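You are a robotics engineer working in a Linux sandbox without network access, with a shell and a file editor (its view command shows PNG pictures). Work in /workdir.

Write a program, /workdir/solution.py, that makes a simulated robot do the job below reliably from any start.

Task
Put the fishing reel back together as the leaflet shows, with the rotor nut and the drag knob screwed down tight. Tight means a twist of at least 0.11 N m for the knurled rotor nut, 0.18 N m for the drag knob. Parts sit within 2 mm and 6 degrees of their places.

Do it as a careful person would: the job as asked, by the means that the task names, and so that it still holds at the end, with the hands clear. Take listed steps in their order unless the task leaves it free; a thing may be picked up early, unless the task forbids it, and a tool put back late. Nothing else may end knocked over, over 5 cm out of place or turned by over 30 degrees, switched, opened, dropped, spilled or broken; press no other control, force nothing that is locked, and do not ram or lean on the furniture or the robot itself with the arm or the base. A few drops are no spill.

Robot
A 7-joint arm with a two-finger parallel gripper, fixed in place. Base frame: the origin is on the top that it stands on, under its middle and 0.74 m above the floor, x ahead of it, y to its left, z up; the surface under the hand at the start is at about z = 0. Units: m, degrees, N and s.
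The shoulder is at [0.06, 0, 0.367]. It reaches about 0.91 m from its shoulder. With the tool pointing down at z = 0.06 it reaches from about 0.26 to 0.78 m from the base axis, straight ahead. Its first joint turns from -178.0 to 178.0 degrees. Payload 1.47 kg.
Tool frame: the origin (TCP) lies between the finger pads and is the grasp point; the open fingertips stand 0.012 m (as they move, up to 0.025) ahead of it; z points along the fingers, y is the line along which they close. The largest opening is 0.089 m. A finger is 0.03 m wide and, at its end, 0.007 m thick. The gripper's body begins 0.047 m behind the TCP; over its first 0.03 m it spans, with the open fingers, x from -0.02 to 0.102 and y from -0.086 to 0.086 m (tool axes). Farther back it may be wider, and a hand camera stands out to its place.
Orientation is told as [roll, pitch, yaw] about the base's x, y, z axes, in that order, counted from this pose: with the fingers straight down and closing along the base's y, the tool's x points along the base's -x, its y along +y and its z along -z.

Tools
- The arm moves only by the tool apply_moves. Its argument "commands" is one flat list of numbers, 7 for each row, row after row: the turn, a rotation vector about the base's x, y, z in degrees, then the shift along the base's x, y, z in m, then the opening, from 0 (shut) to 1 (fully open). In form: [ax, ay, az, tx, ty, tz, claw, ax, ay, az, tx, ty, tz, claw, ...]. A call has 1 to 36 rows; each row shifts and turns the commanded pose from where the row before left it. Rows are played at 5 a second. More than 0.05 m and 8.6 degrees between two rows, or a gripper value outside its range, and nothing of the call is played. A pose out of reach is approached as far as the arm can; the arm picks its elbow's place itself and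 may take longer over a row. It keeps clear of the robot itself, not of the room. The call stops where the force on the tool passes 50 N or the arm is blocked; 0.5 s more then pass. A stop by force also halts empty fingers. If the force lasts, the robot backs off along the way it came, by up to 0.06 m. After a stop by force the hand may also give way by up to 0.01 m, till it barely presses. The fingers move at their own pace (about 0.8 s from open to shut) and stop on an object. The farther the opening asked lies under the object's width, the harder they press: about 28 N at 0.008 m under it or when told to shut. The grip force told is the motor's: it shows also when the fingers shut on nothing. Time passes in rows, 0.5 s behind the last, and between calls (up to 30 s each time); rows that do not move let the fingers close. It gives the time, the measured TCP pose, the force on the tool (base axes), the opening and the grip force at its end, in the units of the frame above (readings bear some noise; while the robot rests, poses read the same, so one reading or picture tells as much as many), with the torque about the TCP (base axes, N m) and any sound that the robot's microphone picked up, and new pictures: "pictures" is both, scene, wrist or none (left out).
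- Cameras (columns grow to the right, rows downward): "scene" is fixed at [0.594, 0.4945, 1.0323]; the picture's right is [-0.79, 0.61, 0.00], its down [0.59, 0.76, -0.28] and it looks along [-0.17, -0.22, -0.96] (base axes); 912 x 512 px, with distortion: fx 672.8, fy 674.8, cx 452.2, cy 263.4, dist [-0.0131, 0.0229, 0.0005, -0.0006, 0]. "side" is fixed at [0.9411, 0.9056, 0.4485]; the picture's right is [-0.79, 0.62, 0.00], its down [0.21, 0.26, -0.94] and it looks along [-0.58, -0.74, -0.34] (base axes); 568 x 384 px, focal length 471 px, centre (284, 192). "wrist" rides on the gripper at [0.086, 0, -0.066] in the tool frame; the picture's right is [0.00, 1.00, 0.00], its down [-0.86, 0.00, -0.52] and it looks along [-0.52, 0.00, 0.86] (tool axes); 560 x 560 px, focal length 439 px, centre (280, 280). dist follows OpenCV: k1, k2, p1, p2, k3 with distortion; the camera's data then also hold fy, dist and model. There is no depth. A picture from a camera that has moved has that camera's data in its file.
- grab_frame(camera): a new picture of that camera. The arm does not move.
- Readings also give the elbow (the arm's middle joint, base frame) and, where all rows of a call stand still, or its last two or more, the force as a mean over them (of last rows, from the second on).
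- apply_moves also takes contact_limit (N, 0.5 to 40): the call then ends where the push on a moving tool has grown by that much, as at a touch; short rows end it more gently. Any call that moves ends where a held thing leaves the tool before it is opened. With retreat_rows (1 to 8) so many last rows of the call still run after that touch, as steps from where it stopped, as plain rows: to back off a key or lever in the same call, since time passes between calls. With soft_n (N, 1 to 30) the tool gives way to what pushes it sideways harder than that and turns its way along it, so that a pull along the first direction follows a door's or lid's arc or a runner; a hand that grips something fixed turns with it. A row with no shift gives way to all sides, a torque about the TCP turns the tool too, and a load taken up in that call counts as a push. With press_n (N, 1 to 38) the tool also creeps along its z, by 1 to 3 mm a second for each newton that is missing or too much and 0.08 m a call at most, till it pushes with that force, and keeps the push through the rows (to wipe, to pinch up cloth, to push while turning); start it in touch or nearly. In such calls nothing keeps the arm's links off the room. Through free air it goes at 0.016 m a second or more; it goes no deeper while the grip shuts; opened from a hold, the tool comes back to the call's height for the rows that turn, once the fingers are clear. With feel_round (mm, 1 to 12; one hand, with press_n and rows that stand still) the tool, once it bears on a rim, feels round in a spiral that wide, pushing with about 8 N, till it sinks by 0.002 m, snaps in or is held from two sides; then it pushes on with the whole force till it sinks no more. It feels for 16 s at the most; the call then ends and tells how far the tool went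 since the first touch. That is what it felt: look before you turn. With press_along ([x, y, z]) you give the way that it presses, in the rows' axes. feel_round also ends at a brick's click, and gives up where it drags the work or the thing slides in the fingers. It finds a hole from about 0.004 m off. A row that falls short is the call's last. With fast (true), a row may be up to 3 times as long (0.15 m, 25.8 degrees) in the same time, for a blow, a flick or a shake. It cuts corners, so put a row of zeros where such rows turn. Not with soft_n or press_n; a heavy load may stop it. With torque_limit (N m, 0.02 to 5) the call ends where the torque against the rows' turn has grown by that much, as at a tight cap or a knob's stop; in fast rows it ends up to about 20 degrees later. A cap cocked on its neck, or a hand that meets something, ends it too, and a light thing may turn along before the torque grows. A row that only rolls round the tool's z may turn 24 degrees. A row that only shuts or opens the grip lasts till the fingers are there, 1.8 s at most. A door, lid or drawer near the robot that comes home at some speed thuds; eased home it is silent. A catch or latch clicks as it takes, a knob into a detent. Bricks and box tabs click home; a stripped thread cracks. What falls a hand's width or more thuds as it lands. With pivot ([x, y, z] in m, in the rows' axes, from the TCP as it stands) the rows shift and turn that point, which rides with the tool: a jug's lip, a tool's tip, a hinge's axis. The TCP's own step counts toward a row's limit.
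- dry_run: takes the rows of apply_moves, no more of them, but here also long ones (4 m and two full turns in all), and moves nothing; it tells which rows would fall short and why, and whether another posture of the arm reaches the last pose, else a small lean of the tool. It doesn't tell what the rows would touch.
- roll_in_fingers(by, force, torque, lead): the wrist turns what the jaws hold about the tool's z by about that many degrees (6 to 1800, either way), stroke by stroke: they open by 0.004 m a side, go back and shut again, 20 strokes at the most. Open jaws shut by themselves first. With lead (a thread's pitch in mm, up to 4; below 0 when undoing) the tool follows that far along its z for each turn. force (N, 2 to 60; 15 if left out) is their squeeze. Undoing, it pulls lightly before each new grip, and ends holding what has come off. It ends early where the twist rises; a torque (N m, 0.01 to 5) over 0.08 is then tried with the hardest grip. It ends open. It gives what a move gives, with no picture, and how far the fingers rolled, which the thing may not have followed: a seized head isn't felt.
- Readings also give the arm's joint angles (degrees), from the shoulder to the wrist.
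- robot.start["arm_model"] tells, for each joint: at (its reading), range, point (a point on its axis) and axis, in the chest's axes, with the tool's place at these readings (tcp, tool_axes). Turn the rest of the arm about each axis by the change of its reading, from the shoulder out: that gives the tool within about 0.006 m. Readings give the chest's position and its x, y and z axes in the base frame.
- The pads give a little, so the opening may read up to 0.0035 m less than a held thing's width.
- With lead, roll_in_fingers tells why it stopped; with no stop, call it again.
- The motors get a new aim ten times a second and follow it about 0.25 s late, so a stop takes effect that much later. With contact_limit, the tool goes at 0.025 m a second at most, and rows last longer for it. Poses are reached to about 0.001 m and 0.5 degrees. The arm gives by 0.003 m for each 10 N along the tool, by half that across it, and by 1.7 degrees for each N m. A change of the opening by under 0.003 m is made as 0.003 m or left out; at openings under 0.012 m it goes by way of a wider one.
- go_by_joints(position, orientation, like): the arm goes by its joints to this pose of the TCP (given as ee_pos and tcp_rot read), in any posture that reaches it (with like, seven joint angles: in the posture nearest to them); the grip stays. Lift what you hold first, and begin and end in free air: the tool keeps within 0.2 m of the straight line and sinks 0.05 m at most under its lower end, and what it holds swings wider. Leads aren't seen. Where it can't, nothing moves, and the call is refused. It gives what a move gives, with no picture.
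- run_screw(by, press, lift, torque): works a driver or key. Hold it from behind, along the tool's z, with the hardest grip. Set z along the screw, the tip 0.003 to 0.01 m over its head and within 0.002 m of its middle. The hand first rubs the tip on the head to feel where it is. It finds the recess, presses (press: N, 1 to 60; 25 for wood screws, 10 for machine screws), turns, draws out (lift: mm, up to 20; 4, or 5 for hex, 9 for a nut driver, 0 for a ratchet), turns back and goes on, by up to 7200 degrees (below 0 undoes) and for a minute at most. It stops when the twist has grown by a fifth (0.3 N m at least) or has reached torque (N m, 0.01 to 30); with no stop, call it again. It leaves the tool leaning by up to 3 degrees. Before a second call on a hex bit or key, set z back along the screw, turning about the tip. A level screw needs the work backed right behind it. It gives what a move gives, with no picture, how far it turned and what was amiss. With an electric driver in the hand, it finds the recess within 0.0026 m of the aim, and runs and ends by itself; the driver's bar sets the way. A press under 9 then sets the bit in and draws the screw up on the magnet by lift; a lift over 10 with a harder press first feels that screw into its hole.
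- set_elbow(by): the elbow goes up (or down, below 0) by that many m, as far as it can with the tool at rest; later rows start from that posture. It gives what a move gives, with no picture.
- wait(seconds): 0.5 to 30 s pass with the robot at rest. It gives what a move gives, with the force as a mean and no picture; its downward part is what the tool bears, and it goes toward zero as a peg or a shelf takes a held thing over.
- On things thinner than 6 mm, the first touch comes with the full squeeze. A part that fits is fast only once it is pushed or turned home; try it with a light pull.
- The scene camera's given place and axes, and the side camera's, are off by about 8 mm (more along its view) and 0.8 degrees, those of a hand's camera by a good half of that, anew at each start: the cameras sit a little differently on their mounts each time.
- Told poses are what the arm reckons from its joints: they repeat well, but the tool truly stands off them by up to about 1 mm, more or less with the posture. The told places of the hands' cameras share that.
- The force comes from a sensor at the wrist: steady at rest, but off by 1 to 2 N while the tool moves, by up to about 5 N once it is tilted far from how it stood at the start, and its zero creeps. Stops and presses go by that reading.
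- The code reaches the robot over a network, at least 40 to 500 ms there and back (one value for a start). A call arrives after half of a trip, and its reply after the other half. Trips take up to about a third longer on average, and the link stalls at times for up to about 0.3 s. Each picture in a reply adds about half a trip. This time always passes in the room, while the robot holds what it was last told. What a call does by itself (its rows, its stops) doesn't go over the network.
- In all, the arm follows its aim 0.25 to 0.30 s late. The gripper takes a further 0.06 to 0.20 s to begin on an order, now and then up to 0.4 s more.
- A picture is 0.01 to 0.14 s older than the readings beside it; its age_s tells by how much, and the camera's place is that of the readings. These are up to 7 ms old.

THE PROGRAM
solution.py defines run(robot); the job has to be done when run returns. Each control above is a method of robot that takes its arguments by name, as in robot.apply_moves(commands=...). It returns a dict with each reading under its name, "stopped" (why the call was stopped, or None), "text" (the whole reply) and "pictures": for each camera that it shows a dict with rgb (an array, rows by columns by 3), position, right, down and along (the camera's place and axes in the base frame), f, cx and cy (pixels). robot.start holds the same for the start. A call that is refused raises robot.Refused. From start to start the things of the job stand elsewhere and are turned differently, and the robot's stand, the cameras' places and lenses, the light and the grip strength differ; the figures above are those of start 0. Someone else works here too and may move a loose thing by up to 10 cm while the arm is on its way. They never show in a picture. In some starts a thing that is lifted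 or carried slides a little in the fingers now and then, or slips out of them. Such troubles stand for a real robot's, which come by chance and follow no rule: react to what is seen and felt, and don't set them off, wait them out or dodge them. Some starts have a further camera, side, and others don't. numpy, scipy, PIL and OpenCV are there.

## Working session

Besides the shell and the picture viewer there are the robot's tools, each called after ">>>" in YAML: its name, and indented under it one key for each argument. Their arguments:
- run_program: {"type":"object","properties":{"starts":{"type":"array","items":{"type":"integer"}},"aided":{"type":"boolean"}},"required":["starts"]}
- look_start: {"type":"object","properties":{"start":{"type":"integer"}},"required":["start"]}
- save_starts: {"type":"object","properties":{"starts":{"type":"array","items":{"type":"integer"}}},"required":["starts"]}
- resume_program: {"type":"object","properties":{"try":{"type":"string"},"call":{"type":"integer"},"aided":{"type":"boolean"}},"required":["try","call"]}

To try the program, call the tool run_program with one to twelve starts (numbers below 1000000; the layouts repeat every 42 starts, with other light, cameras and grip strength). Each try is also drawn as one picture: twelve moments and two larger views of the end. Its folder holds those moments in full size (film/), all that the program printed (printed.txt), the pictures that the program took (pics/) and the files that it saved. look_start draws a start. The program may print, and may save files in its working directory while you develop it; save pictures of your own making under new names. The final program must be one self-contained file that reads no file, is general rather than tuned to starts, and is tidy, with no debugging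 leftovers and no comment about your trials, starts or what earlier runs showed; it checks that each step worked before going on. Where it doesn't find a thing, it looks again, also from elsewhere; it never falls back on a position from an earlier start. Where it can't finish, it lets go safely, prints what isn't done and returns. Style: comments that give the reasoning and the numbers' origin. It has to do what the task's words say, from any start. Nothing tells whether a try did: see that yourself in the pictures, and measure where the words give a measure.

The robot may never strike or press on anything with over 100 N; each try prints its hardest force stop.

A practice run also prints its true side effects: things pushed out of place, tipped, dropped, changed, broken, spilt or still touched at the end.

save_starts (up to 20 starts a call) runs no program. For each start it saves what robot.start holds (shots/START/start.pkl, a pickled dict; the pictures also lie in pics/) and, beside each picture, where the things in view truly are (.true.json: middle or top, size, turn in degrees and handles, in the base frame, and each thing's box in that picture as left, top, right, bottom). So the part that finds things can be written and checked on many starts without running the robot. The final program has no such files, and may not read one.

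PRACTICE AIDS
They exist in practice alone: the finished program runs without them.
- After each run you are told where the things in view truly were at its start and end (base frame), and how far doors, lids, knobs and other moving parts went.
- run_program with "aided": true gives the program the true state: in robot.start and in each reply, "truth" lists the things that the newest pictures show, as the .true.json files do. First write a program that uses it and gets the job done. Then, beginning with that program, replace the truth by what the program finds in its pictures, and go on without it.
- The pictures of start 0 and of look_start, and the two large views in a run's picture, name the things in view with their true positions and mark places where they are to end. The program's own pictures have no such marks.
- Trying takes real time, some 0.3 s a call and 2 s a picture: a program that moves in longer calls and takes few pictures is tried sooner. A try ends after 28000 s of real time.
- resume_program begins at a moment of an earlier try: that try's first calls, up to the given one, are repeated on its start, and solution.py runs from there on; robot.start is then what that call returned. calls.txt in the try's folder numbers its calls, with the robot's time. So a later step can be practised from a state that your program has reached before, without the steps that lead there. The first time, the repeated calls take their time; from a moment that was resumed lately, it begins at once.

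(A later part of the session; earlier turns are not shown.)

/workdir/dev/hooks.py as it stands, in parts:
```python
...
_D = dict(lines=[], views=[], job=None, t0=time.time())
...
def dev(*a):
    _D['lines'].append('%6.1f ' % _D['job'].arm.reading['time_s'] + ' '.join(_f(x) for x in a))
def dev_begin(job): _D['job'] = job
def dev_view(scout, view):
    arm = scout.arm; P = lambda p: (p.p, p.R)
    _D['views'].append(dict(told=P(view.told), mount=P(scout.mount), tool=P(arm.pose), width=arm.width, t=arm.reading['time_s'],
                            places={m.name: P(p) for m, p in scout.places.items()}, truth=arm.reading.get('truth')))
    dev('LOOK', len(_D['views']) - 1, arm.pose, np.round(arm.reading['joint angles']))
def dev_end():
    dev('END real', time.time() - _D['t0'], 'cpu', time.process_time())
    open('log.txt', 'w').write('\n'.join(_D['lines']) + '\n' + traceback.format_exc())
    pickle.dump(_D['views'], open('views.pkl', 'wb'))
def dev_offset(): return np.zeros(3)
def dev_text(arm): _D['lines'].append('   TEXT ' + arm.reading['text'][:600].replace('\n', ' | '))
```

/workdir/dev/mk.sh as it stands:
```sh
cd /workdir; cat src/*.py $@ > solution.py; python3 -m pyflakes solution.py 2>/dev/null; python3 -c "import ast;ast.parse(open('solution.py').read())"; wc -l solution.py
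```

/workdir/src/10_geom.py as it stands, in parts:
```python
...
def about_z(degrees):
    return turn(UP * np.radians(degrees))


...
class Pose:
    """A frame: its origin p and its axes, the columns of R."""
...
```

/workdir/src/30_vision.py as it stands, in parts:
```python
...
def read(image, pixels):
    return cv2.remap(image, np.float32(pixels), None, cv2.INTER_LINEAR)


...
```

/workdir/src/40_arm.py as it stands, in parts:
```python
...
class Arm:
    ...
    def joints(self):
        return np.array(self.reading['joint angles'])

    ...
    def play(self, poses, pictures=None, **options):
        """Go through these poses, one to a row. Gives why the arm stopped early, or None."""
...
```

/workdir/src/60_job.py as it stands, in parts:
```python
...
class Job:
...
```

```bash
cd /workdir
head -5 runs/024_start119/calls.txt; sed -n 185,224p runs/024_start119/calls.txt | tr '\n' ';'; echo; sed -n 185,260p runs/024_start125/calls.txt | tr '\n' ';'; cat runs/024_start119/printed.txt | head; ls runs/024_start119/film runs/024_start119/pics | tail -30; grep -A40 '===== drag' runs/024_start108/log.txt | cut -c1-220
```

```text
1 3.5 s go_by_joints
2 4.3 s apply_moves
3 7.3 s apply_moves
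4 8.1 s apply_moves
5 12.2 s apply_moves
185 409.4 s apply_moves;186 411.0 s apply_moves;187 413.8 s apply_moves;188 415.4 s apply_moves;189 417.8 s apply_moves;190 419.4 s apply_moves;191 422.6 s apply_moves;192 424.2 s apply_moves;193 426.4 s apply_moves;194 428.0 s apply_moves;195 431.2 s apply_moves;196 432.9 s apply_moves;197 435.1 s apply_moves;198 436.7 s apply_moves;199 439.5 s apply_moves;200 440.9 s apply_moves;201 443.1 s apply_moves;202 444.5 s apply_moves;203 446.5 s apply_moves;204 448.9 s apply_moves;205 450.5 s apply_moves;206 452.8 s apply_moves;207 454.4 s apply_moves;208 460.5 s apply_moves;209 462.5 s apply_moves;210 465.1 s apply_moves;211 466.9 s apply_moves;212 467.9 s apply_moves;213 468.7 s apply_moves;214 469.5 s apply_moves;215 470.3 s apply_moves;216 471.1 s apply_moves;217 472.0 s apply_moves;218 472.8 s apply_moves;219 473.6 s apply_moves;220 474.4 s apply_moves;221 475.2 s apply_moves;222 476.0 s apply_moves;223 476.8 s apply_moves;224 477.6 s apply_moves;
185 441.4 s apply_moves;186 444.0 s apply_moves;187 445.6 s apply_moves;188 448.1 s apply_moves;189 449.9 s apply_moves;190 452.5 s apply_moves;191 454.3 s apply_moves;192 456.7 s apply_moves;193 458.5 s apply_moves;194 461.1 s apply_moves;195 462.9 s apply_moves;196 465.3 s apply_moves;197 467.1 s apply_moves;198 470.1 s apply_moves;199 471.7 s apply_moves;200 474.2 s apply_moves;201 476.2 s apply_moves;202 479.2 s apply_moves;203 481.4 s apply_moves;204 483.9 s apply_moves;205 485.7 s apply_moves;206 488.1 s apply_moves;207 490.1 s apply_moves;208 491.7 s apply_moves;209 494.1 s apply_moves;210 495.9 s apply_moves;211 502.8 s apply_moves;212 505.0 s apply_moves;213 506.6 s apply_moves;214 508.7 s apply_moves;215 510.9 s apply_moves;216 511.9 s apply_moves;217 513.0 s apply_moves;218 514.0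 s apply_moves;219 515.0 s apply_moves;220 516.0 s apply_moves;221 517.0 s apply_moves;222 518.0 s apply_moves;223 519.1 s apply_moves;224 520.1 s apply_moves;225 521.1 s apply_moves;226 522.1 s apply_moves;227 523.1 s apply_moves;228 524.1 s apply_moves;229 525.1 s apply_moves;230 526.1 s apply_moves;231 527.1 s apply_moves;232 528.1 s apply_moves;233 529.1 s apply_moves;234 530.1 s apply_moves;235 531.2 s apply_moves;236 532.2 s apply_moves;237 533.2 s apply_moves;238 534.2 s apply_moves;239 535.2 s apply_moves;240 536.2 s apply_moves;241 537.2 s apply_moves;242 538.2 s apply_moves;243 539.2 s apply_moves;244 540.3 s apply_moves;245 541.3 s apply_moves;246 542.3 s apply_moves;247 543.3 s apply_moves;248 544.3 s apply_moves;249 545.3 s apply_moves;250 546.3 s apply_moves;251 547.3 s apply_moves;252 548.3 s apply_moves;253 549.4 s apply_moves;254 550.4 s apply_moves;255 551.4 s apply_moves;256 552.4 s apply_moves;257 553.4 s apply_moves;258 554.4 s apply_moves;259 555.4 s apply_moves;260 556.4 s apply_moves;113_wrist.json
113_wrist.png
121_wrist.json
121_wrist.png
126_wrist.json
126_wrist.png
132_wrist.json
132_wrist.png
140_wrist.json
140_wrist.png
146_wrist.json
146_wrist.png
148_wrist.json
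148_wrist.png
156_wrist.json
156_wrist.png
161_wrist.json
161_wrist.png
164_wrist.json
164_wrist.png
171_wrist.json
171_wrist.png
177_wrist.json
177_wrist.png
181_wrist.json
181_wrist.png
189_wrist.json
189_wrist.png
194_wrist.json
194_wrist.png
 350.1 ===== drag knob
 350.1 plan drag knob <244.4 -51.8 -0.0 y4.1> <247.0 -52.3 27.8 y-190.9 lean 8.0> 0 [0.1367 -0.0263 0.9903] True False
 357.0 LOOK 27 <262.2 -54.9 135.6 y-191.1 lean 7.8> [-6 -22 -11 174 -8 36 2]
 357.0 notice drag knob 0.9082 <244.4 -52.2 -0.0 y5.3>
 362.9 down drag knob None <247.1 -52.4 27.7 y-191.1 lean 7.8> <247.0 -52.7 27.8 y-190.9 lean 8.0> [0 0.1 -0.4]
 364.3 gripped 0.0409 20.5 [0.1 0 -0.2]
 373.1 LOOK 28 <457.1 -82.8 193.7 y-184.9 lean 7.9> [1 5 -13 133 0 49 -7]
 373.1 in hand drag knob 0.8123 False 0.8991 -> [0.6 -0.1 0.2] [-0 -0 -0.3]
 376.2 slid drag knob 5 stopped in row 5: the force on the tool changed by as much as was asked; the commanded pos <455.1 -82.3 145.0 y11.1 tilt 0.1> <454.4 -82.1 145.0 y11.2> [0.4 0 0.1] 0.0409
 379.8 LOOK 29 <456.6 -82.4 201.3 y-185.3 lean 7.9> [1 4 -13 133 0 50 -6]
 379.8 on shaft drag knob [0.91 0.59 0.38 0.28] 0.6292 0.9101 <454.4 -82.1 145.0 y11.1>
 385.1 stroke 0 22.84 0.145 0.0099 0 [-0.2 0.5 0.1] [0.04 -0.02 0.02] [1 2 -12 142 1 36 -24]
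 387.8   turned None -160 0.1446 0.0099 [2.9 -0.4 -0.3] [0.05 0 0] <454.7 -81.9 182.0 y8.3 lean 0.2>
 393.9 stroke 1 20 0.1446 0.0099 -0.01 [-0.1 -1.4 -0.5] [0 0.04 -0.01] [-1 2 -10 142 1 36 -21]
 396.4   turned None -160 0.1442 0.0099 [0.5 -0.3 -0.3] [0.01 0.01 0] <454.5 -82.2 181.2 y8.2 lean 0.2>
 402.6 stroke 2 20 0.1442 0.0099 -0.01 [-0.3 -0.4 -0.1] [0.01 -0.07 -0.01] [-3 2 -9 142 1 37 -20]
 405.0   turned None -160 0.1438 0.0099 [0.1 -0.1 -0.2] [0.04 0.02 -0.01] <454.4 -82.0 181.3 y8.3 lean 0.2>
 410.8 stroke 3 20 0.1438 0.0099 -0.02 [-0.1 -1.1 -0.5] [-0.06 -0.06 -0.03] [-4 2 -8 142 0 36 -20]
 414.9   turned None -160 0.1434 0.0099 [1 -0.3 -0.2] [0.03 -0.01 -0.04] <454.5 -82.2 180.2 y8.3 lean 0.1>
 421.3 stroke 4 20 0.1434 0.0099 -0.01 [0.2 -0.7 -0.3] [0.02 0 -0.01] [-4 2 -8 142 0 36 -20]
 424.1   turned None -160 0.143 0.0099 [0.3 0.1 -0.2] [-0.01 0.03 -0.02] <454.6 -82.0 180.3 y8.1 lean 0.1>
 429.7 stroke 5 20 0.143 0.0099 0 [0.1 -0.8 -0.3] [0.01 -0.01 -0.01] [-5 2 -7 142 0 36 -20]
 432.9   turned None -160 0.1426 0.0099 [0.6 -0.1 -0.2] [0.01 -0.05 -0.05] <454.1 -82.2 179.5 y8.3 lean 0.1>
 439.0 stroke 6 20 0.1426 0.0099 -0.01 [0.4 -0.5 -0.5] [-0.03 0.05 -0.01] [-5 2 -6 142 0 36 -20]
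 441.5   turned None -160 0.1422 0.0099 [0.1 -0.3 -0.2] [0.04 -0.02 -0.02] <454.5 -82.0 179.7 y8.1 lean 0.1>
 446.8 stroke 7 20 0.1422 0.0099 0 [0.3 -1.6 -0.3] [-0.02 -0.01 -0.02] [-6 2 -6 142 0 36 -20]
 449.2   turned None -160 0.1418 0.0099 [0.1 0 -0.4] [0.02 0 -0.01] <454.3 -82.3 178.9 y8.3 lean 0.3>
 454.8 stroke 8 20 0.1418 0.0099 -0.01 [-0.1 0.5 -0.3] [-0.02 -0.01 0] [-6 2 -6 142 0 36 -20]
 457.2   turned None -160 0.1414 0.0099 [-0.4 0.5 -0.1] [-0.02 -0.04 -0.03] <454.1 -82.1 178.3 y8.1 lean 0.2>
 462.9 stroke 9 20 0.1414 0.0099 -0.02 [-0.3 0.2 -0.1] [-0.03 -0.05 -0.02] [-6 2 -6 142 0 36 -20]
 465.4   turned None -160 0.141 0.0099 [-0.2 0.3 -0.2] [-0.03 -0.05 -0.03] <454.4 -82.1 178.4 y8.2 lean 0.1>
 470.8 stroke 10 20 0.141 0.0099 -0.01 [-0.3 0.1 -0.3] [0.04 -0.04 0] [-6 2 -6 142 0 36 -20]
 471.8   turned None -11.29 0.1409 0.0099 [-0.3 -0.3 -0.2] [0.03 -0.03 -0.02] <454.5 -82.3 178.1 y-203.0 lean 0.1>
 476.9   turned None -160 0.1406 0.0099 [-0.2 0.1 -0.1] [0.02 -0.02 -0.03] <454.0 -82.2 177.8 y8.3 lean 0.1>
 482.4 stroke 11 20 0.1406 0.0099 -0.01 [-0.2 0.3 -0.3] [0.02 -0.03 0] [-6 2 -6 142 0 36 -20]
 485.9   turned stopped in row 13: the torque grew by the amount asked; the commanded pose is now the meas -65.67 0.1404 0.0099 [-0.3 0.1 0.1] [0.01 -0.05 -0.1] <454.4 -81.8 177.6 y-257.4 lean 0.2>
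 488.0   turned None -90.67 0.1403 0.0105 [-0.2 -0.3 -0.3] [0.01 -0.05 0.16] <454.4 -81.7 177.6 y78.3 lean 0.1>
 489.8   turned None -112.7 0.1403 0.0105 [0 -0.5 -0.2] [0.06 -0.04 0.24] <454.5 -81.8 177.5 y56.6 lean 0.1>
 490.9   turned None -118.7 0.1403 0.0109 [-0.4 -0.3 -0.3] [0.01 -0.08 0.29] <454.5 -81.8 177.5 y50.5 lean 0.1>
 493.4 held drag knob 0.1033 0.1403 -118.7
 495.5   turned None -143.7 0.1402 0.0124 [-0.2 -0.8 -0.2] [0.03 -0.06 0.54] <454.8 -81.7 177.5 y26.1 lean 0.2>
```

View /workdir/runs/024_start119/film.png

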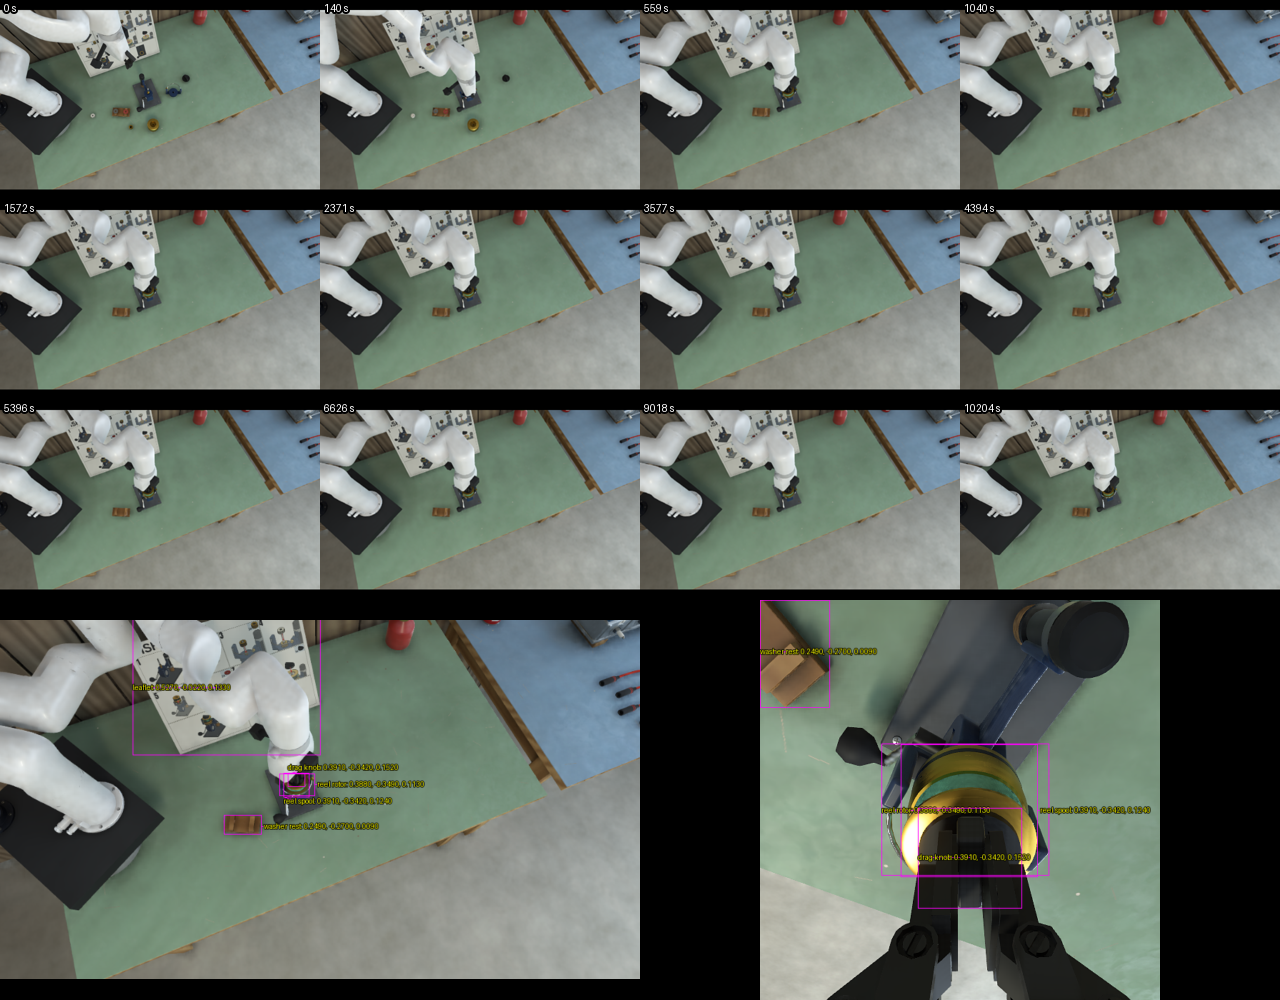

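```bash
cd /workdir && for d in runs/024_start{108,110,85,87,95,121}; do echo "## $d"; python3 - $d <<'EOF'
import sys,re
L=open(sys.argv[1]+'/log.txt').read().split('\n')
for name in ('rotor nut','drag knob'):
    k=[i for i,l in enumerate(L) if 'held '+name in l]
    i=k[0]
    while 'stroke' not in L[i]: i-=1
    for l in L[i:k[-1]+1]:
        l=re.sub(r'stopped in row (\d+): the torque.*?meas\w*',r'STOP\1',l); l=re.sub(r'<.*>','',l); print(l[:130])
EOF
done
```

```text
## runs/024_start108
 191.5 stroke 6 160 0.1046 0.0195 0 [-0.3 -0.1 -0.4] [0.01 -0.02 0.01] [-5 10 -6 143 3 27 -162]
 192.8   turned None 108.7 0.1045 0.0195 [-0.1 0.1 -0.2] [0.03 -0.03 -0.01] 
 199.2   turned STOP30 -83.37 0.104 0.0192 [-0.5 0.4 0] [-0.04 -0.05 -0.11] 
 200.1   turned None -86.37 0.104 0.0192 [-0.2 0.1 -0.1] [0 -0.01 0.13] 
 200.9   turned None -89.37 0.1039 0.0195 [-0.6 0.1 0.5] [0 -0.02 0.18] 
 203.5 held rotor nut 0.1133 0.1039 -89.37
 204.3   turned None -92.37 0.1039 0.0195 [-0.4 -0.4 0.1] [0.04 -0.05 0.2] 
 206.9 held rotor nut 0.1233 0.1039 -92.37
 207.8   turned None -95.37 0.1039 0.0195 [-0.1 0 -0.1] [0 -0.01 0.18] 
 210.3 held rotor nut 0.1167 0.1039 -95.37
 211.2   turned None -98.37 0.1039 0.0195 [0.4 -0.3 0.1] [0.04 0.06 0.17] 
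 213.7 held rotor nut 0.1033 0.1039 -98.37
 214.6   turned None -101.4 0.1039 0.0201 [0.1 0.1 0.1] [0.04 -0.03 0.27] 
 217.1 held rotor nut 0.1967 0.1039 -101.4
 482.4 stroke 11 20 0.1406 0.0099 -0.01 [-0.2 0.3 -0.3] [0.02 -0.03 0] [-6 2 -6 142 0 36 -20]
 485.9   turned STOP13 -65.67 0.1404 0.0099 [-0.3 0.1 0.1] [0.01 -0.05 -0.1] 
 488.0   turned None -90.67 0.1403 0.0105 [-0.2 -0.3 -0.3] [0.01 -0.05 0.16] 
 489.8   turned None -112.7 0.1403 0.0105 [0 -0.5 -0.2] [0.06 -0.04 0.24] 
 490.9   turned None -118.7 0.1403 0.0109 [-0.4 -0.3 -0.3] [0.01 -0.08 0.29] 
 493.4 held drag knob 0.1033 0.1403 -118.7
 495.5   turned None -143.7 0.1402 0.0124 [-0.2 -0.8 -0.2] [0.03 -0.06 0.54] 
 498.0 held drag knob 0.18 0.1402 -143.7
 499.7   turned None -161.7 0.1402 0.0149 [-0.1 -1 -0.1] [0.01 -0.01 0.54] 
 502.2 held drag knob 0.3467 0.1402 -161.7
## runs/024_start110
 187.1 stroke 6 160 0.1046 0.0201 0 [-0.2 0.4 0.2] [-0.06 -0.04 -0.01] [11 20 36 133 -22 33 -144]
 188.4   turned None 106.1 0.1045 0.0197 [-0.6 3 -0.1] [-0.04 0 0.02] 
 195.5   turned STOP33 -106.8 0.1039 0.019 [-0.5 0.2 0] [-0.01 -0.03 -0.15] 
 196.3   turned None -109.8 0.1039 0.019 [0 -0.1 0.1] [-0.01 0 0.14] 
 197.1   turned None -112.8 0.1039 0.019 [-0.5 0 -0.2] [0.02 -0.02 0.18] 
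 199.6 held rotor nut 0.1333 0.1039 -112.8
 200.4   turned None -115.8 0.1039 0.0197 [-0.1 -0.3 0] [0 0 0.18] 
 202.9 held rotor nut 0.1467 0.1039 -115.8
 203.7   turned None -118.7 0.1039 0.0197 [0.3 -0.3 -0.4] [-0.01 0 0.2] 
 206.2 held rotor nut 0.1333 0.1039 -118.7
 207.0   turned None -121.7 0.1039 0.0197 [-0.1 0.1 -0.1] [-0.03 -0.02 0.18] 
 209.4 held rotor nut 0.1567 0.1039 -121.7
 210.3   turned None -124.7 0.1039 0.0197 [-0.3 -0.2 0.2] [0.06 -0.04 0.38] 
 212.7 held rotor nut 0.2967 0.1039 -124.7
 485.4 stroke 12 8.469 0.1402 0.0105 0 [0.9 -1.1 -0.2] [0 0.03 0.11] [42 10 7 132 -2 38 -7]
 486.3   turned STOP2 8.119 0.1402 0.0099 [0.9 0.2 0] [0.04 0.07 -0.11] 
 488.3   turned None -16.87 0.1402 0.0112 [0.8 -0.8 -0.3] [0.03 0.01 0.53] 
 490.8 held drag knob 0.1833 0.1402 -16.87
 492.4   turned None -34.2 0.1401 0.0129 [0.8 -0.6 -0.1] [0.02 0.04 0.72] 
 494.9 held drag knob 0.2433 0.1401 -34.2
 495.9   turned None -39.53 0.1401 0.0109 [0.7 -0.7 0.1] [0.05 -0.02 0.4] 
 498.3 held drag knob 0.18 0.1401 -39.53
 500.0   turned None -57.52 0.1401 0.0133 [0 -0.6 -0.1] [0.01 0.04 0.75] 
 502.4 held drag knob 0.3267 0.1401 -57.52
## runs/024_start85
 196.7 stroke 6 160 0.1046 0.0199 -0.01 [0.5 0.7 -0.3] [-0.03 0.03 -0.01] [1 15 -21 136 11 30 -168]
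 198.0   turned None 118.3 0.1045 0.0197 [0.7 0.8 0.2] [-0.02 0.06 0] 
 205.4   turned STOP33 -102.3 0.1039 0.0192 [0.5 1 -0.1] [-0.04 0.05 -0.15] 
 206.4   turned None -105.3 0.1039 0.0192 [-0.3 0.2 0.1] [-0.05 0.04 0.17] 
 209.3 held rotor nut 0.1267 0.1039 -105.3
 210.3   turned None -108.3 0.1039 0.0197 [-0.2 0.1 -0.1] [-0.04 -0.01 0.18] 
 213.2 held rotor nut 0.12 0.1039 -108.3
 214.2   turned None -111.3 0.1039 0.0197 [0.2 0.5 0] [-0.06 0.02 0.2] 
 217.1 held rotor nut 0.1467 0.1039 -111.3
 218.1   turned None -114.3 0.1039 0.0197 [0.1 0.5 0] [-0.07 0.03 0.18] 
 221.1 held rotor nut 0.1267 0.1039 -114.3
 222.1   turned None -117.3 0.1038 0.0197 [0.4 0.5 -0.2] [-0.06 0.04 0.31] 
 225.0 held rotor nut 0.25 0.1038 -117.3
 511.9 stroke 11 20 0.1404 0.0101 0 [0.6 -0.6 0.2] [-0.07 0.03 0.01] [-12 8 -8 135 2 37 -21]
 513.3   turned STOP3 7.647 0.1403 0.0101 [-0.7 0.5 0.1] [-0.02 0.04 -0.07] 
 516.3   turned None -17.35 0.1403 0.0101 [-0.2 0.6 2] [-0.09 0.03 0.07] 
 518.5   turned None -42.35 0.1402 0.0103 [-1.3 0.5 3.2] [-0.02 0.06 0.24] 
 519.7   turned None -48.35 0.1402 0.0103 [-0.6 0.6 2.6] [-0.07 0.06 0.3] 
 522.6 held drag knob 0.09667 0.1402 -48.35
 524.7   turned None -73.35 0.1402 0.0108 [-1 0.4 3.7] [-0.01 0.07 0.45] 
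 527.6 held drag knob 0.15 0.1402 -73.35
 529.8   turned None -97.35 0.1401 0.0132 [-0.8 -0.2 2.7] [-0.07 0.05 0.75] 
 532.8 held drag knob 0.25 0.1401 -97.35
 534.0   turned None -102.4 0.1401 0.0108 [1.7 2.3 2.7] [-0.04 0.11 0.36] 
 536.9 held drag knob 0.1867 0.1401 -102.4
 538.7   turned None -119 0.1401 0.0127 [0.5 0.8 3.2] [0 0.08 0.74] 
 541.6 held drag knob 0.28 0.1401 -119
## runs/024_start87
 195.7 stroke 6 160 0.1047 0.0196 0 [0.5 0.6 0.7] [-0.03 0.06 0.01] [17 20 -5 127 3 33 -162]
 197.1   turned None 81.63 0.1045 0.0196 [-0.1 0.7 0.9] [-0.01 0.03 -0.01] 
 202.9   turned STOP26 -88.68 0.104 0.0192 [0 0.3 0.6] [-0.04 0.03 -0.16] 
 203.6   turned None -91.68 0.104 0.0192 [0.1 0 0.8] [-0.05 0.01 0.17] 
 206.0 held rotor nut 0.1267 0.104 -91.68
 206.7   turned None -94.68 0.104 0.0196 [0.4 0.2 0.7] [-0.03 0.04 0.2] 
 209.1 held rotor nut 0.1567 0.104 -94.68
 209.8   turned None -97.68 0.104 0.0196 [0.1 0.5 0.8] [-0.06 0.03 0.18] 
 212.2 held rotor nut 0.1333 0.104 -97.68
 213.0   turned None -100.7 0.104 0.0196 [0.1 0.3 0.6] [-0.06 0.03 0.16] 
 213.7   turned None -103.7 0.104 0.02 [-0.2 0.6 0.7] [-0.04 0.01 0.31] 
 216.1 held rotor nut 0.27 0.104 -103.7
 473.0 stroke 11 10.12 0.1404 0.01 0 [-0.3 0.6 0.7] [-0.02 0 0.03] [18 14 -6 127 2 39 -12]
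 473.8   turned STOP2 10.02 0.1404 0.01 [0.1 0.5 0.9] [-0.02 0.01 -0.11] 
 475.8   turned None -14.98 0.1403 0.0104 [-0.1 0 1.2] [-0.01 0.01 0.22] 
 476.9   turned None -24.98 0.1403 0.0104 [-0.4 0 1.4] [-0.04 0.07 0.29] 
 479.3 held drag knob 0.1033 0.1403 -24.98
 481.2   turned None -49.98 0.1402 0.0108 [0.3 -0.6 0.8] [-0.02 0.01 0.53] 
 483.5 held drag knob 0.14 0.1402 -49.98
 485.5   turned None -74.98 0.1402 0.014 [-1.1 1.2 0.8] [0.04 0.03 0.74] 
 487.8 held drag knob 0.3133 0.1402 -74.98
## runs/024_start95
 207.7 stroke 6 160 0.1046 0.0192 -0.02 [0.2 -2.9 0.6] [0.02 0.02 0] [14 18 7 130 -4 32 -157]
 209.1   turned None 125.6 0.1045 0.0192 [-0.3 -1 0.8] [0.02 0.02 0.01] 
 217.2   turned STOP33 -96.97 0.1039 0.0192 [-0.1 0.6 0] [-0.04 0.02 -0.14] 
 218.2   turned None -99.97 0.1039 0.0192 [0.2 0 0.1] [0.01 -0.02 0.17] 
 221.5 held rotor nut 0.1333 0.1039 -99.97
 222.6   turned None -103 0.1039 0.0196 [0.2 -0.6 0.3] [0.02 0.01 0.15] 
 223.8   turned None -106 0.1039 0.0196 [0 -0.2 0] [0.01 0 0.18] 
 227.1 held rotor nut 0.1333 0.1039 -106
 228.2   turned None -109 0.1038 0.0196 [-0.3 0.2 0.4] [0.01 0.01 0.16] 
 229.3   turned None -112 0.1038 0.0196 [0.1 -0.4 0.6] [0.01 0 0.24] 
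 232.7 held rotor nut 0.1467 0.1038 -112
 233.8   turned None -115 0.1038 0.02 [-0.4 0.3 0.5] [-0.03 -0.07 0.34] 
 237.2 held rotor nut 0.2433 0.1038 -115
 594.0 stroke 11 20 0.1404 0.01 0.01 [0.5 -0.3 -0.1] [-0.04 -0.01 -0.01] [26 12 -5 129 2 39 -21]
 596.3   turned STOP5 -6.367 0.1403 0.01 [0.3 -0.1 -0.4] [-0.02 0.05 -0.06] 
 598.6   turned None -31.37 0.1403 0.01 [0.1 -0.1 -0.5] [0 -0.02 0.19] 
 600.5   turned None -47.37 0.1402 0.0104 [-0.1 0.4 -0.1] [-0.06 0.02 0.16] 
 602.6   turned None -69.37 0.1402 0.0104 [0.2 -0.4 0.2] [0.05 0.04 0.27] 
 604.0   turned None -74.37 0.1402 0.0104 [0.7 -0.3 -0.5] [0.04 0.06 0.32] 
 607.3 held drag knob 0.1067 0.1402 -74.37
 609.6   turned None -99.37 0.1401 0.0112 [0.8 -0.3 -0.3] [0.04 0.08 0.52] 
 613.0 held drag knob 0.1533 0.1401 -99.37
 615.1   turned None -122.7 0.1401 0.0148 [0.5 -0.1 -0.1] [0 0.04 0.72] 
 618.4 held drag knob 0.3 0.1401 -122.7
## runs/024_start121
 252.5 stroke 6 160 0.1047 0.0193 0.01 [0.7 -2.5 0.5] [-0.02 -0.04 0.01] [10 22 26 127 -18 34 -147]
 254.0   turned None 90.03 0.1045 0.0193 [2.1 -1.5 0.3] [0 -0.01 0.03] 
 259.6   turned STOP25 -74.45 0.104 0.0193 [0.1 -0.1 0.6] [-0.05 -0.08 -0.15] 
 260.5   turned None -77.45 0.104 0.0196 [0.3 -0.6 0.5] [0.02 -0.04 0.2] 
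 263.1 held rotor nut 0.16 0.104 -77.45
 264.0   turned None -80.45 0.104 0.0196 [0.2 -0.2 0.4] [0.02 0 0.2] 
 266.6 held rotor nut 0.1533 0.104 -80.45
 267.4   turned None -83.45 0.104 0.0196 [-0.4 0.2 0.5] [-0.02 -0.03 0.2] 
 270.0 held rotor nut 0.1533 0.104 -83.45
 270.9   turned None -86.45 0.104 0.0196 [-0.4 0 0.6] [0.01 -0.04 0.33] 
 273.4 held rotor nut 0.2767 0.104 -86.45
 538.6 stroke 11 14.15 0.1404 0.0101 0.01 [-0.6 0.9 0.4] [0 0.09 0.03] [27 14 10 126 -4 39 -12]
 539.5   turned STOP2 13.85 0.1404 0.0101 [-0.1 0.5 0.5] [0 0.11 -0.07] 
 541.6   turned None -11.15 0.1403 0.0104 [0.4 -0.2 0.6] [-0.02 0.08 0.21] 
 543.0   turned None -23.15 0.1403 0.0104 [0.3 -0.3 0.7] [0 0.09 0.28] 
 545.6 held drag knob 0.1167 0.1403 -23.15
 547.7   turned None -48.15 0.1402 0.0109 [0.3 -0.3 0.5] [0.01 0.07 0.43] 
 550.3 held drag knob 0.1567 0.1402 -48.15
 552.1   turned None -70.82 0.1402 0.0137 [0.7 -0.4 0.3] [0.01 0.11 0.73] 
 554.7 held drag knob 0.2767 0.1402 -70.82
```

```bash
cd /workdir && grep -n ' 482.4 \| 191.5 ' runs/024_start108/calls.txt; python3 - <<'EOF'
p='dev/hooks.py'; s=open(p).read()
s=s.replace("def dev_begin(job): _D['job'] = job","""def dev_begin(job):
    _D['job'] = job; play = job.arm.play
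    def guarded(*a, **k):
        if job.arm.reading['time_s'] > 2500 or time.time() - _D['t0'] > 3000: raise RuntimeError('watchdog')
        r = play(*a, **k)
        t = job.arm.reading['text']
        for l in t.split('\\n'):
            if 'sound' in l.lower() or 'heard' in l.lower(): dev('SOUND', l)
        return r
    job.arm.play = guarded""")
open(p,'w').write(s)
EOF
cat > dev/lab2.py <<'EOF'

def run(robot):
    job=Job(robot); dev_begin(job); arm=job.arm; arm.opening=0.0; total=0
    def turn_(step,n):
        nonlocal total
        a=arm.aim; arm.play([Pose(a.p,about_z(-step*(i+1))@a.R) for i in range(n)]); total+=step*n
        dev('turn',step,n,total,arm.width,arm.reading['torque'][2],arm.reading['force'])
        return arm.reading['torque'][2]
    try:
        turn_(6,10)
        for goal in (0.2,0.3,0.45,0.6):
            for i in range(12):
                if turn_(1,8)>goal: break
            dev_text(arm)
            for i in range(4): turn_(0,1)
            turn_(0,30); turn_(0.25,24); turn_(3,3)
        dev(str(list(arm.reading)))
        for i in range(4): turn_(2,10); turn_(0,20)
    finally: dev_end()
EOF
sh dev/mk.sh dev/hooks.py dev/lab2.py
```

```text
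72:72 191.5 s apply_moves
222:222 482.4 s apply_moves
1777 solution.py
```

>>> resume_program:
  try: "024_start108"
  call: 222
  aided: true

```text
start 108: the program ran to its end; ended at 658 s after 72 calls; force stops 5, the hardest at 53 N; side effects: reel knob is still touched; picture: runs/025_start108/film.png
truly, at the start (base frame, m): reel rotor middle [0.816, 0.032, 0.021], turned 43.0 degrees; click gear middle [0.459, 0.022, 0.004], turned -94.0 degrees; reel spool middle [0.26, 0.065, 0.023], turned -48.0 degrees; fiber drag washer middle [0.69, -0.134, 0.02], turned -158.0 degrees; steel drag washer middle [0.738, -0.114, 0.02], turned -158.0 degrees; knurled rotor nut middle [0.386, 0.036, 0.006], turned 107.0 degrees; drag knob middle [0.245, -0.052, 0.011], turned -175.0 degrees; leaflet middle [0.358, -0.365, 0.133], turned 166.0 degrees
truly, at the end (base frame, m): reel rotor middle [0.455, -0.074, 0.113], turned 177.0 degrees; click gear middle [0.454, -0.082, 0.12], turned 107.0 degrees; reel spool middle [0.455, -0.081, 0.124], turned 166.0 degrees; fiber drag washer middle [0.454, -0.082, 0.136], turned 85.0 degrees; steel drag washer middle [0.455, -0.081, 0.139], turned 83.0 degrees; knurled rotor nut middle [0.455, -0.082, 0.11], turned 94.0 degrees; drag knob middle [0.455, -0.082, 0.152], turned 123.0 degrees; leaflet middle [0.358, -0.365, 0.133], turned 166.0 degrees; washer rest middle [0.714, -0.124, 0.009], turned -158.0 degrees
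```

```bash
cd /workdir && cut -c1-420 runs/025_start108/log.txt | awk '/TEXT/{n++; if(n>1) next} {print}' | head -80; ls runs/025_start108 runs/025_start108/film
```

```text
 485.1 turn 6 10 60 0.0099 -0.02 [0 0.2 -0.4]
 487.3 turn 1 8 68 0.0099 0.03 [0.1 0 -0.1]
 489.6 turn 1 8 76 0.0099 0.04 [0.1 -0.3 0.1]
 491.8 turn 1 8 84 0.0099 0.04 [-0.6 -0.1 -0.1]
 494.1 turn 1 8 92 0.0099 0.06 [-0.1 -0.2 0]
 496.3 turn 1 8 100 0.0099 0.1 [-0.2 0 -0.1]
 498.6 turn 1 8 108 0.0105 0.1 [-0.2 -0.1 -0.2]
 500.8 turn 1 8 116 0.0105 0.17 [-0.1 0 -0.2]
 503.1 turn 1 8 124 0.0105 0.16 [-0.4 -0.3 -0.1]
 506.1 turn 1 8 132 0.0105 0.1 [0.6 -0.2 -0.3]
 508.4 turn 1 8 140 0.0105 0.22 [0.5 -0.8 -0.2]
   TEXT time_s: 508.4 | ee_pos: [0.4542, -0.082, 0.1775] | tcp_rot: [0.0, -0.2, 48.5] | force: [0.5, -0.8, -0.2] | torque: [0.14, -0.05, 0.22] | gripper_width: 0.0105 | gripper_force: 20.5 | joint angles: [-2.6, 2.3, -9.1, 142.2, 0.9, 35.4, 119.0] | elbow: [0.123, -0.0111, 0.658] | joints allow a turn about the tool's z of: [50.0, -290.0] | chest position: [-0.0002, -0.0001, 0.3669] | chest axes: [[1.0, 0.0, 0.0], [0
 509.2 turn 0 1 140 0.0105 0.12 [0.3 -0.3 -0.1]
 510.1 turn 0 1 140 0.0105 0.11 [0.2 -0.4 -0.1]
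 510.9 turn 0 1 140 0.0099 0.08 [0.2 -0.4 -0.1]
 511.8 turn 0 1 140 0.0099 0.09 [0.4 -0.5 0]
 518.4 turn 0 30 140 0.0099 0.06 [0.4 -0.6 0]
 523.9 turn 0.25 24 146 0.0105 0.11 [0.5 -0.2 -0.1]
 525.1 turn 3 3 155 0.0112 0.4 [0.5 -0.6 0]
 527.3 turn 1 8 163 0.0109 0.31 [1.3 -0.5 -0.4]
 528.2 turn 0 1 163 0.0105 0.15 [0.5 -0.3 -0.2]
 529.0 turn 0 1 163 0.0105 0.12 [0.7 -0.4 -0.2]
 529.9 turn 0 1 163 0.0105 0.12 [0.4 -0.2 -0.1]
 530.7 turn 0 1 163 0.0105 0.12 [0.7 -0.1 -0.3]
 537.4 turn 0 30 163 0.0099 0.12 [0.4 0.3 -0.1]
 543.0 turn 0.25 24 169 0.0105 0.14 [0.9 -0.4 -0.4]
 544.3 turn 3 3 178 0.0115 0.53 [0.3 -0.7 -0.1]
 546.5 turn 1 8 186 0.0109 0.36 [0.5 -0.5 -0.2]
 548.8 turn 1 8 194 0.0109 0.29 [0.1 -0.3 -0.1]
 551.0 turn 1 8 202 0.0109 0.31 [1.2 -0.9 0.1]
 553.3 turn 1 8 210 0.0109 0.33 [2.2 -1.1 -0.1]
 555.5 turn 1 8 218 0.0109 0.38 [1.4 -0.9 0]
 557.8 turn 1 8 226 0.0109 0.35 [0.4 -0.9 -0.1]
 560.1 turn 1 8 234 0.0109 0.38 [0.1 -1.2 0.1]
 562.3 turn 1 8 242 0.0112 0.41 [-0.2 -0.7 -0.4]
 564.6 turn 1 8 250 0.0109 0.35 [-0.3 -4.4 0]
 566.8 turn 1 8 258 0.0105 0.18 [8.9 -14.9 5.5]
 569.1 turn 1 8 266 0.0099 0.14 [11.8 -15.3 11.5]
 571.3 turn 1 8 274 0.0099 0.07 [17.2 -19.8 15.3]
 572.1 turn 0 1 274 0.0099 0.08 [17.2 -19.7 15]
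 573.0 turn 0 1 274 0.0099 0.07 [17.2 -19.6 15.2]
 573.9 turn 0 1 274 0.0099 0.09 [16.9 -19.4 15.2]
 574.7 turn 0 1 274 0.0099 0.08 [16.9 -19.2 15.2]
 581.4 turn 0 30 274 0.0099 0.08 [16 -18.3 15.5]
 585.7 turn 0.25 24 280 0.0105 0.03 [-1.7 -1 0.2]
 587.4 turn 3 3 289 0.0105 0.05 [-1 -1 2.7]
 589.6 turn 1 8 297 0.0099 -0.02 [6.9 -6.8 8.6]
 592.0 turn 1 8 305 0.0105 -0.04 [16.1 -17.1 16.7]
 594.3 turn 1 8 313 0.0105 0 [25.4 -27.8 22.6]
 596.6 turn 1 8 321 0.0105 0.01 [0.3 -1.2 0.5]
 598.9 turn 1 8 329 0.0105 0.01 [8.7 -9.6 8.7]
 601.1 turn 1 8 337 0.0105 0.01 [17.1 -19.3 16.8]
 603.4 turn 1 8 345 0.0109 0.02 [28.9 -30.5 24.3]
 604.7 turn 1 8 353 0.0105 0.08 [-0.1 -1.2 0.6]
 606.9 turn 1 8 361 0.0105 0.3 [10.8 10.6 -2.9]
 609.2 turn 1 8 369 0.0105 0.44 [25 21 -11.8]
 611.3 turn 1 8 377 0.0105 0.28 [4.3 0.4 -0.3]
 613.5 turn 1 8 385 0.0105 0.27 [12.4 -6.7 4.9]
 614.6 turn 0 1 385 0.0105 0.26 [12.8 -6.4 4.6]
 615.4 turn 0 1 385 0.0105 0.26 [12.7 -6.6 4.6]
 616.3 turn 0 1 385 0.0105 0.26 [12.8 -6.5 4.4]
 617.1 turn 0 1 385 0.0105 0.26 [12.7 -6.5 4.6]
 623.8 turn 0 30 385 0.0105 0.25 [12.6 -6.1 4.6]
 629.2 turn 0.25 24 391 0.0105 0.07 [29.6 -20.5 19.7]
 630.1 turn 3 3 400 0.0105 0.09 [30 -20.9 19.5]
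 630.1 ['stopped', 'text', 'time_s', 'ee_pos', 'tcp_rot', 'force', 'torque', 'gripper_width', 'gr
 632.0 turn 2 10 420 0.0105 0.04 [0 0.8 0.3]
 636.6 turn 0 20 420 0.0105 0.07 [0.4 -1.1 0.3]
 639.3 turn 2 10 440 0.0105 0 [11.4 -11.8 9]
 644.0 turn 0 20 440 0.0105 0 [11.1 -11.7 9.1]
 646.6 turn 2 10 460 0.0105 0.03 [26.1 -25.6 17.8]
 651.2 turn 0 20 460 0.0105 0.05 [23.8 -23.6 18.3]
 653.2 turn 2 10 480 0.0109 0.11 [0 -1 0.3]
 657.9 turn 0 20 480 0.0105 0.09 [-0.6 -0.2 0.4]
 657.9 END real 1537 cpu 1.658
NoneType: None
runs/025_start108:
calls.txt
film
film.png
log.txt
printed.txt
solution.py
views.pkl

runs/025_start108/film:
00_0s.png
01_29s.png
02_72s.png
03_105s.png
04_135s.png
05_175s.png
06_224s.png
07_285s.png
08_356s.png
09_441s.png
10_547s.png
11_658s.png
```

```bash
cd /workdir
sed -n '/===== fibre/,/===== steel/p' runs/024_start86/log.txt | grep -v notice | cut -c1-200; sed -n '/===== fibre/,/set down/p' runs/024_start122/log.txt | grep -v notice | cut -c1-200; sed -n '/===== drag/,/stroke 0/p' runs/024_start86/log.txt | grep -v -e notice -e TEXT -e LOOK | cut -c1-200
```

```text
 274.7 ===== fibre washer
 274.7 hunt fibre washer [780.6 316.3 -1.041e-13] 0.25
 281.1 LOOK 20 <771.6 312.3 153.4 y-155.9 lean 19.7> [30 63 -11 56 14 43 -7]
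 281.1 plan fibre washer <754.9 310.7 18.0 y1.9> <754.2 309.4 42.5 y-118.1 lean 24.0> 0 [-0.1914 -0.3589 0.9135] True False
 285.6 LOOK 21 <733.5 269.9 143.0 y-117.7 lean 24.1> [13 52 8 76 19 36 -59]
 291.9 down fibre washer None <754.5 309.2 42.3 y-117.6 lean 24.0> <754.4 309.6 42.5 y-118.1 lean 24.0> [-0.7 0.5 0.2]
 293.4 gripped 0.024 23.9 [-0.7 0.5 0.1]
 303.6 LOOK 22 <482.3 203.7 190.7 y-158.8 lean 23.7> [56 5 -29 148 -1 4 6]
 303.6 in hand fibre washer 0.6257 True 0.6622 -> [2.4 -0 -5.8] [-0 7.6 0]
 303.6 !!! TROUBLE the fibre washer does not go on the shaft <482.3 203.7 190.7 y-158.8 lean 23.7> 0.0232
   TEXT time_s: 303.6 | ee_pos: [0.4823, 0.2037, 0.1907] | tcp_rot: [0.1, 23.7, -158.8] | force: [-0.5, 0.3, 0.2] | mean force: [-0.58, 0.25, 0.16] | torque: [-0.06, -0.07, -0.03] | gripper_width: 0.0
 312.1 set down fibre washer <351.2 210.8 8.5 y-24.5 tilt 16.4> <355.7 214.0 25.5 y-143.5 lean 0.2> stopped in row 11: the force on the tool changed by as much as was asked; the commanded po
 317.1 hunt fibre washer [351.2 210.8 8.477] 0.32
 320.6 LOOK 23 <354.1 212.5 230.7 y-143.6 lean 19.7> [55 -24 -24 164 -24 20 16]
 324.8 LOOK 24 <334.2 197.7 120.5 y-143.6 lean 19.7> [95 17 -74 162 -72 -21 61]
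 329.8 straightened <351.8 210.6 320.5 y-144.4 lean 0.2> [36 -21 0 139 -0 62 0]
 335.4 LOOK 25 <327.8 217.0 120.1 y-24.1 lean 0.3> [48 4 -9 155 1 22 -118]
 335.4 examined fibre washer 2 0.9768 <347.6 207.8 -0.6 y0.0> [347.6 207.8 0.9177]
 335.4 plan fibre washer <347.6 207.8 0.0 y0.0> <347.6 207.8 27.0 y-150.0 lean 0.0> 0 [-0 -0 1] True True
 343.4 LOOK 26 <347.3 207.6 137.0 y-150.0 lean 0.1> [48 2 -12 153 1 26 5]
 349.5 down fibre washer stopped in row 21: the force on the tool changed by as much as was asked; the commanded po <347.0 208.1 24.8 y-150.0 lean 0.1> <347.6 207.8 27.0 y-150.0 lean 0.0> [-0.2 -0.3 0
 351.8 gripped 0.024 24.3 [0.5 0.2 1.6]
 360.0 LOOK 27 <484.5 205.5 191.9 y-159.3 lean 0.1> [45 12 -20 127 6 42 0]
 360.0 in hand fibre washer 0.8385 False 0.9054 -> [0 0.3 0] [-0 -0 -0]
 362.9 slid fibre washer 5 None <484.5 204.5 146.8 y-9.3 tilt 0.1> <484.5 204.8 147.1 y-9.4> [-0.4 -0.1 1.8] 0.0232
 366.3 LOOK 28 <484.3 204.6 200.7 y-159.3 lean 0.1> [45 11 -19 126 6 43 1]
 366.3 on shaft fibre washer [0.71 0.41 0.43 0.42 0.28] 0.4249 0.7128 <484.5 204.9 134.5 y-9.4>
 366.3 ===== steel washer
 262.4 ===== fibre washer
 262.4 plan fibre washer <823.1 121.9 18.0 y-18.5> <822.0 121.0 42.5 y-138.5 lean 24.0> 0 [-0.3047 -0.2694 0.9135] True False
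 268.4 LOOK 20 <788.2 91.2 142.0 y-138.6 lean 23.9> [-12 56 23 75 -6 33 -39]
 274.4 down fibre washer None <821.1 120.4 41.2 y-138.5 lean 23.9> <821.5 120.5 42.5 y-138.5 lean 24.0> [0.2 -0.1 0.6]
 275.8 gripped 0.0241 27.6 [0.1 -0.3 0.6]
 286.0 LOOK 21 <496.2 114.5 189.2 y-161.3 lean 23.9> [-8 2 24 152 9 2 -12]
 286.0 in hand fibre washer 0.7585 True 0.7973 -> [0.7 -0.3 -2.6] [-0 1.3 0]
 286.0 !!! TROUBLE the fibre washer does not go on the shaft <496.2 114.5 189.2 y-161.3 lean 23.9> 0.0235
   TEXT time_s: 286.0 | ee_pos: [0.4962, 0.1145, 0.1892] | tcp_rot: [0.1, 23.9, -161.3] | force: [0.1, -0.1, 0.4] | mean force: [0.21, -0.09, 0.41] | torque: [0.0, 0.03, -0.01] | gripper_width: 0.0235
 294.6 set down fibre washer <646.5 124.5 7.8 y-47.9 tilt 6.5> <647.9 124.5 28.5 y-167.8 lean 16.2> stopped in row 11: the force on the tool changed by as much as was asked; the commanded po
 395.6 ===== drag knob
 395.6 plan drag knob <238.3 -61.7 -0.0 y87.1> <240.9 -62.5 27.8 y-197.9 lean 8.0> 0 [0.1324 -0.04277 0.9903] True False
 405.7 straightened <472.8 200.5 320.2 y-159.5 lean 0.1> [26 -1 0 120 -0 62 6]
 417.5 down drag knob None <240.1 -64.0 27.4 y-198.1 lean 8.1> <240.2 -63.8 27.8 y-197.9 lean 8.0> [0.1 0.1 -0.1]
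 418.9 gripped 0.0405 25 [0 0.2 0.2]
 427.4 !!! TROUBLE stopped in row 29: the held thing left the tool; the commanded pose is now the measured on <454.0 169.3 187.7 y-160.6 lean 7.9> 0.0293
 428.4 hunt drag knob [452 168 0] 0.32
 456.1 examined drag knob 2 0.4996 <516.1 104.6 28.1 y-247.3 lean 36.0> [522.1 107.1 19.21]
 473.7 examined drag knob 2 0.8838 <311.0 32.8 21.7 y51.8 lean 0.0> [311 32.76 10.73]
 473.7 plan drag knob <311.0 32.8 22.0 y51.8 lean 0.0> <316.9 33.5 32.2 y-173.2 lean 32.0> 0 [0.5262 0.06235 0.848] False False
 488.8 down drag knob None <316.0 33.9 31.7 y-172.8 lean 31.8> <316.9 33.5 32.2 y-173.2 lean 32.0> [-0.1 -0.1 -0.4]
 490.2 gripped 0.0415 24.6 [-0.1 0 0.4]
 492.2 !!! TROUBLE stopped in row 7: the held thing left the tool; the commanded pose is now the measured one <350.3 38.3 87.3 y-172.8 lean 31.7> 0.0295
 493.4 hunt drag knob [345.8 36.91 0] 0.32
 510.7 examined drag knob 2 0.8226 <342.9 27.7 20.7 y-134.4 lean 36.0> [338.3 32.22 11.8]
 510.7 plan drag knob <342.9 27.7 20.8 y-134.4 lean 36.0> <340.2 35.1 32.5 y-56.7 lean 11.8> 0 [0.04934 0.1991 0.9787] False False
 530.2 down drag knob None <339.7 35.9 33.0 y-56.2 lean 11.5> <340.2 35.1 32.5 y-56.7 lean 11.8> [0.1 -0.1 -0.2]
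 531.7 gripped 0.0405 24.8 [0.1 0.1 0.2]
 535.4 !!! TROUBLE stopped in row 6: the held thing left the tool; the commanded pose is now the measured one <376.3 51.6 86.1 y-66.2 lean 20.6> 0.0288
 536.7 hunt drag knob [377.8 49.52 0] 0.32
 554.5 examined drag knob 2 0.8132 <397.0 -26.5 20.6 y-151.1 lean 36.0> [393.9 -20.81 11.7]
 554.5 plan drag knob <397.0 -26.5 20.8 y-151.1 lean 36.0> <396.5 -17.1 35.0 y-73.3 lean 25.5> 0 [0.01645 0.4295 0.9029] False False
 573.0 down drag knob None <395.9 -16.6 34.9 y-73.1 lean 25.2> <396.5 -17.1 35.0 y-73.3 lean 25.5> [0.2 -0.3 -0.4]
 574.2 gripped 0.0405 24.9 [-0.3 -0.5 0.1]
 582.7 set down drag knob <419.6 -9.8 15.4 y-6.5 tilt 64.7> <419.5 -22.2 27.8 y-89.9 lean 56.2> None
 587.9 hunt drag knob [419.6 -9.795 15.44] 0.32
 601.2 straightened <422.9 -10.3 319.7 y-181.5 lean 0.1> [-2 -20 -0 138 -0 62 0]
 611.3 examined drag knob 2 0.9171 <415.9 -21.8 -0.6 y-21.7> [415.9 -21.83 10.35]
 611.3 plan drag knob <415.9 -21.8 0.0 y-21.7> <415.9 -21.8 25.8 y-186.7 lean 0.0> 0 [-0 -0 1] True False
 627.4 down drag knob None <416.3 -21.3 25.9 y-186.6 lean 0.2> <415.9 -21.8 25.8 y-186.7 lean 0.0> [0.1 -0.1 0]
 628.7 gripped 0.0405 25 [0 0.1 -0.1]
 638.2 in hand drag knob 0.7757 False 0.8585 -> [0.4 -0.1 0.1] [-0 -0 0.4]
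 641.3 slid drag knob 5 stopped in row 5: the force on the tool changed by as much as was asked; the commanded pos <484.8 205.4 145.3 y5.5 tilt 0.1> <484.5 204.8 145.1 y5.6> [0.1 0.3 0.4] 0.0405
 644.9 on shaft drag knob [0.94 0.62 0.45 0.38] 0.7198 0.9355 <484.9 205.0 145.1 y5.9>
 650.5 stroke 0 -19.84 0.1451 0.01 0 [-0.1 0.9 0.1] [-0.01 -0.02 0.02] [19 13 7 127 -2 40 22]
```

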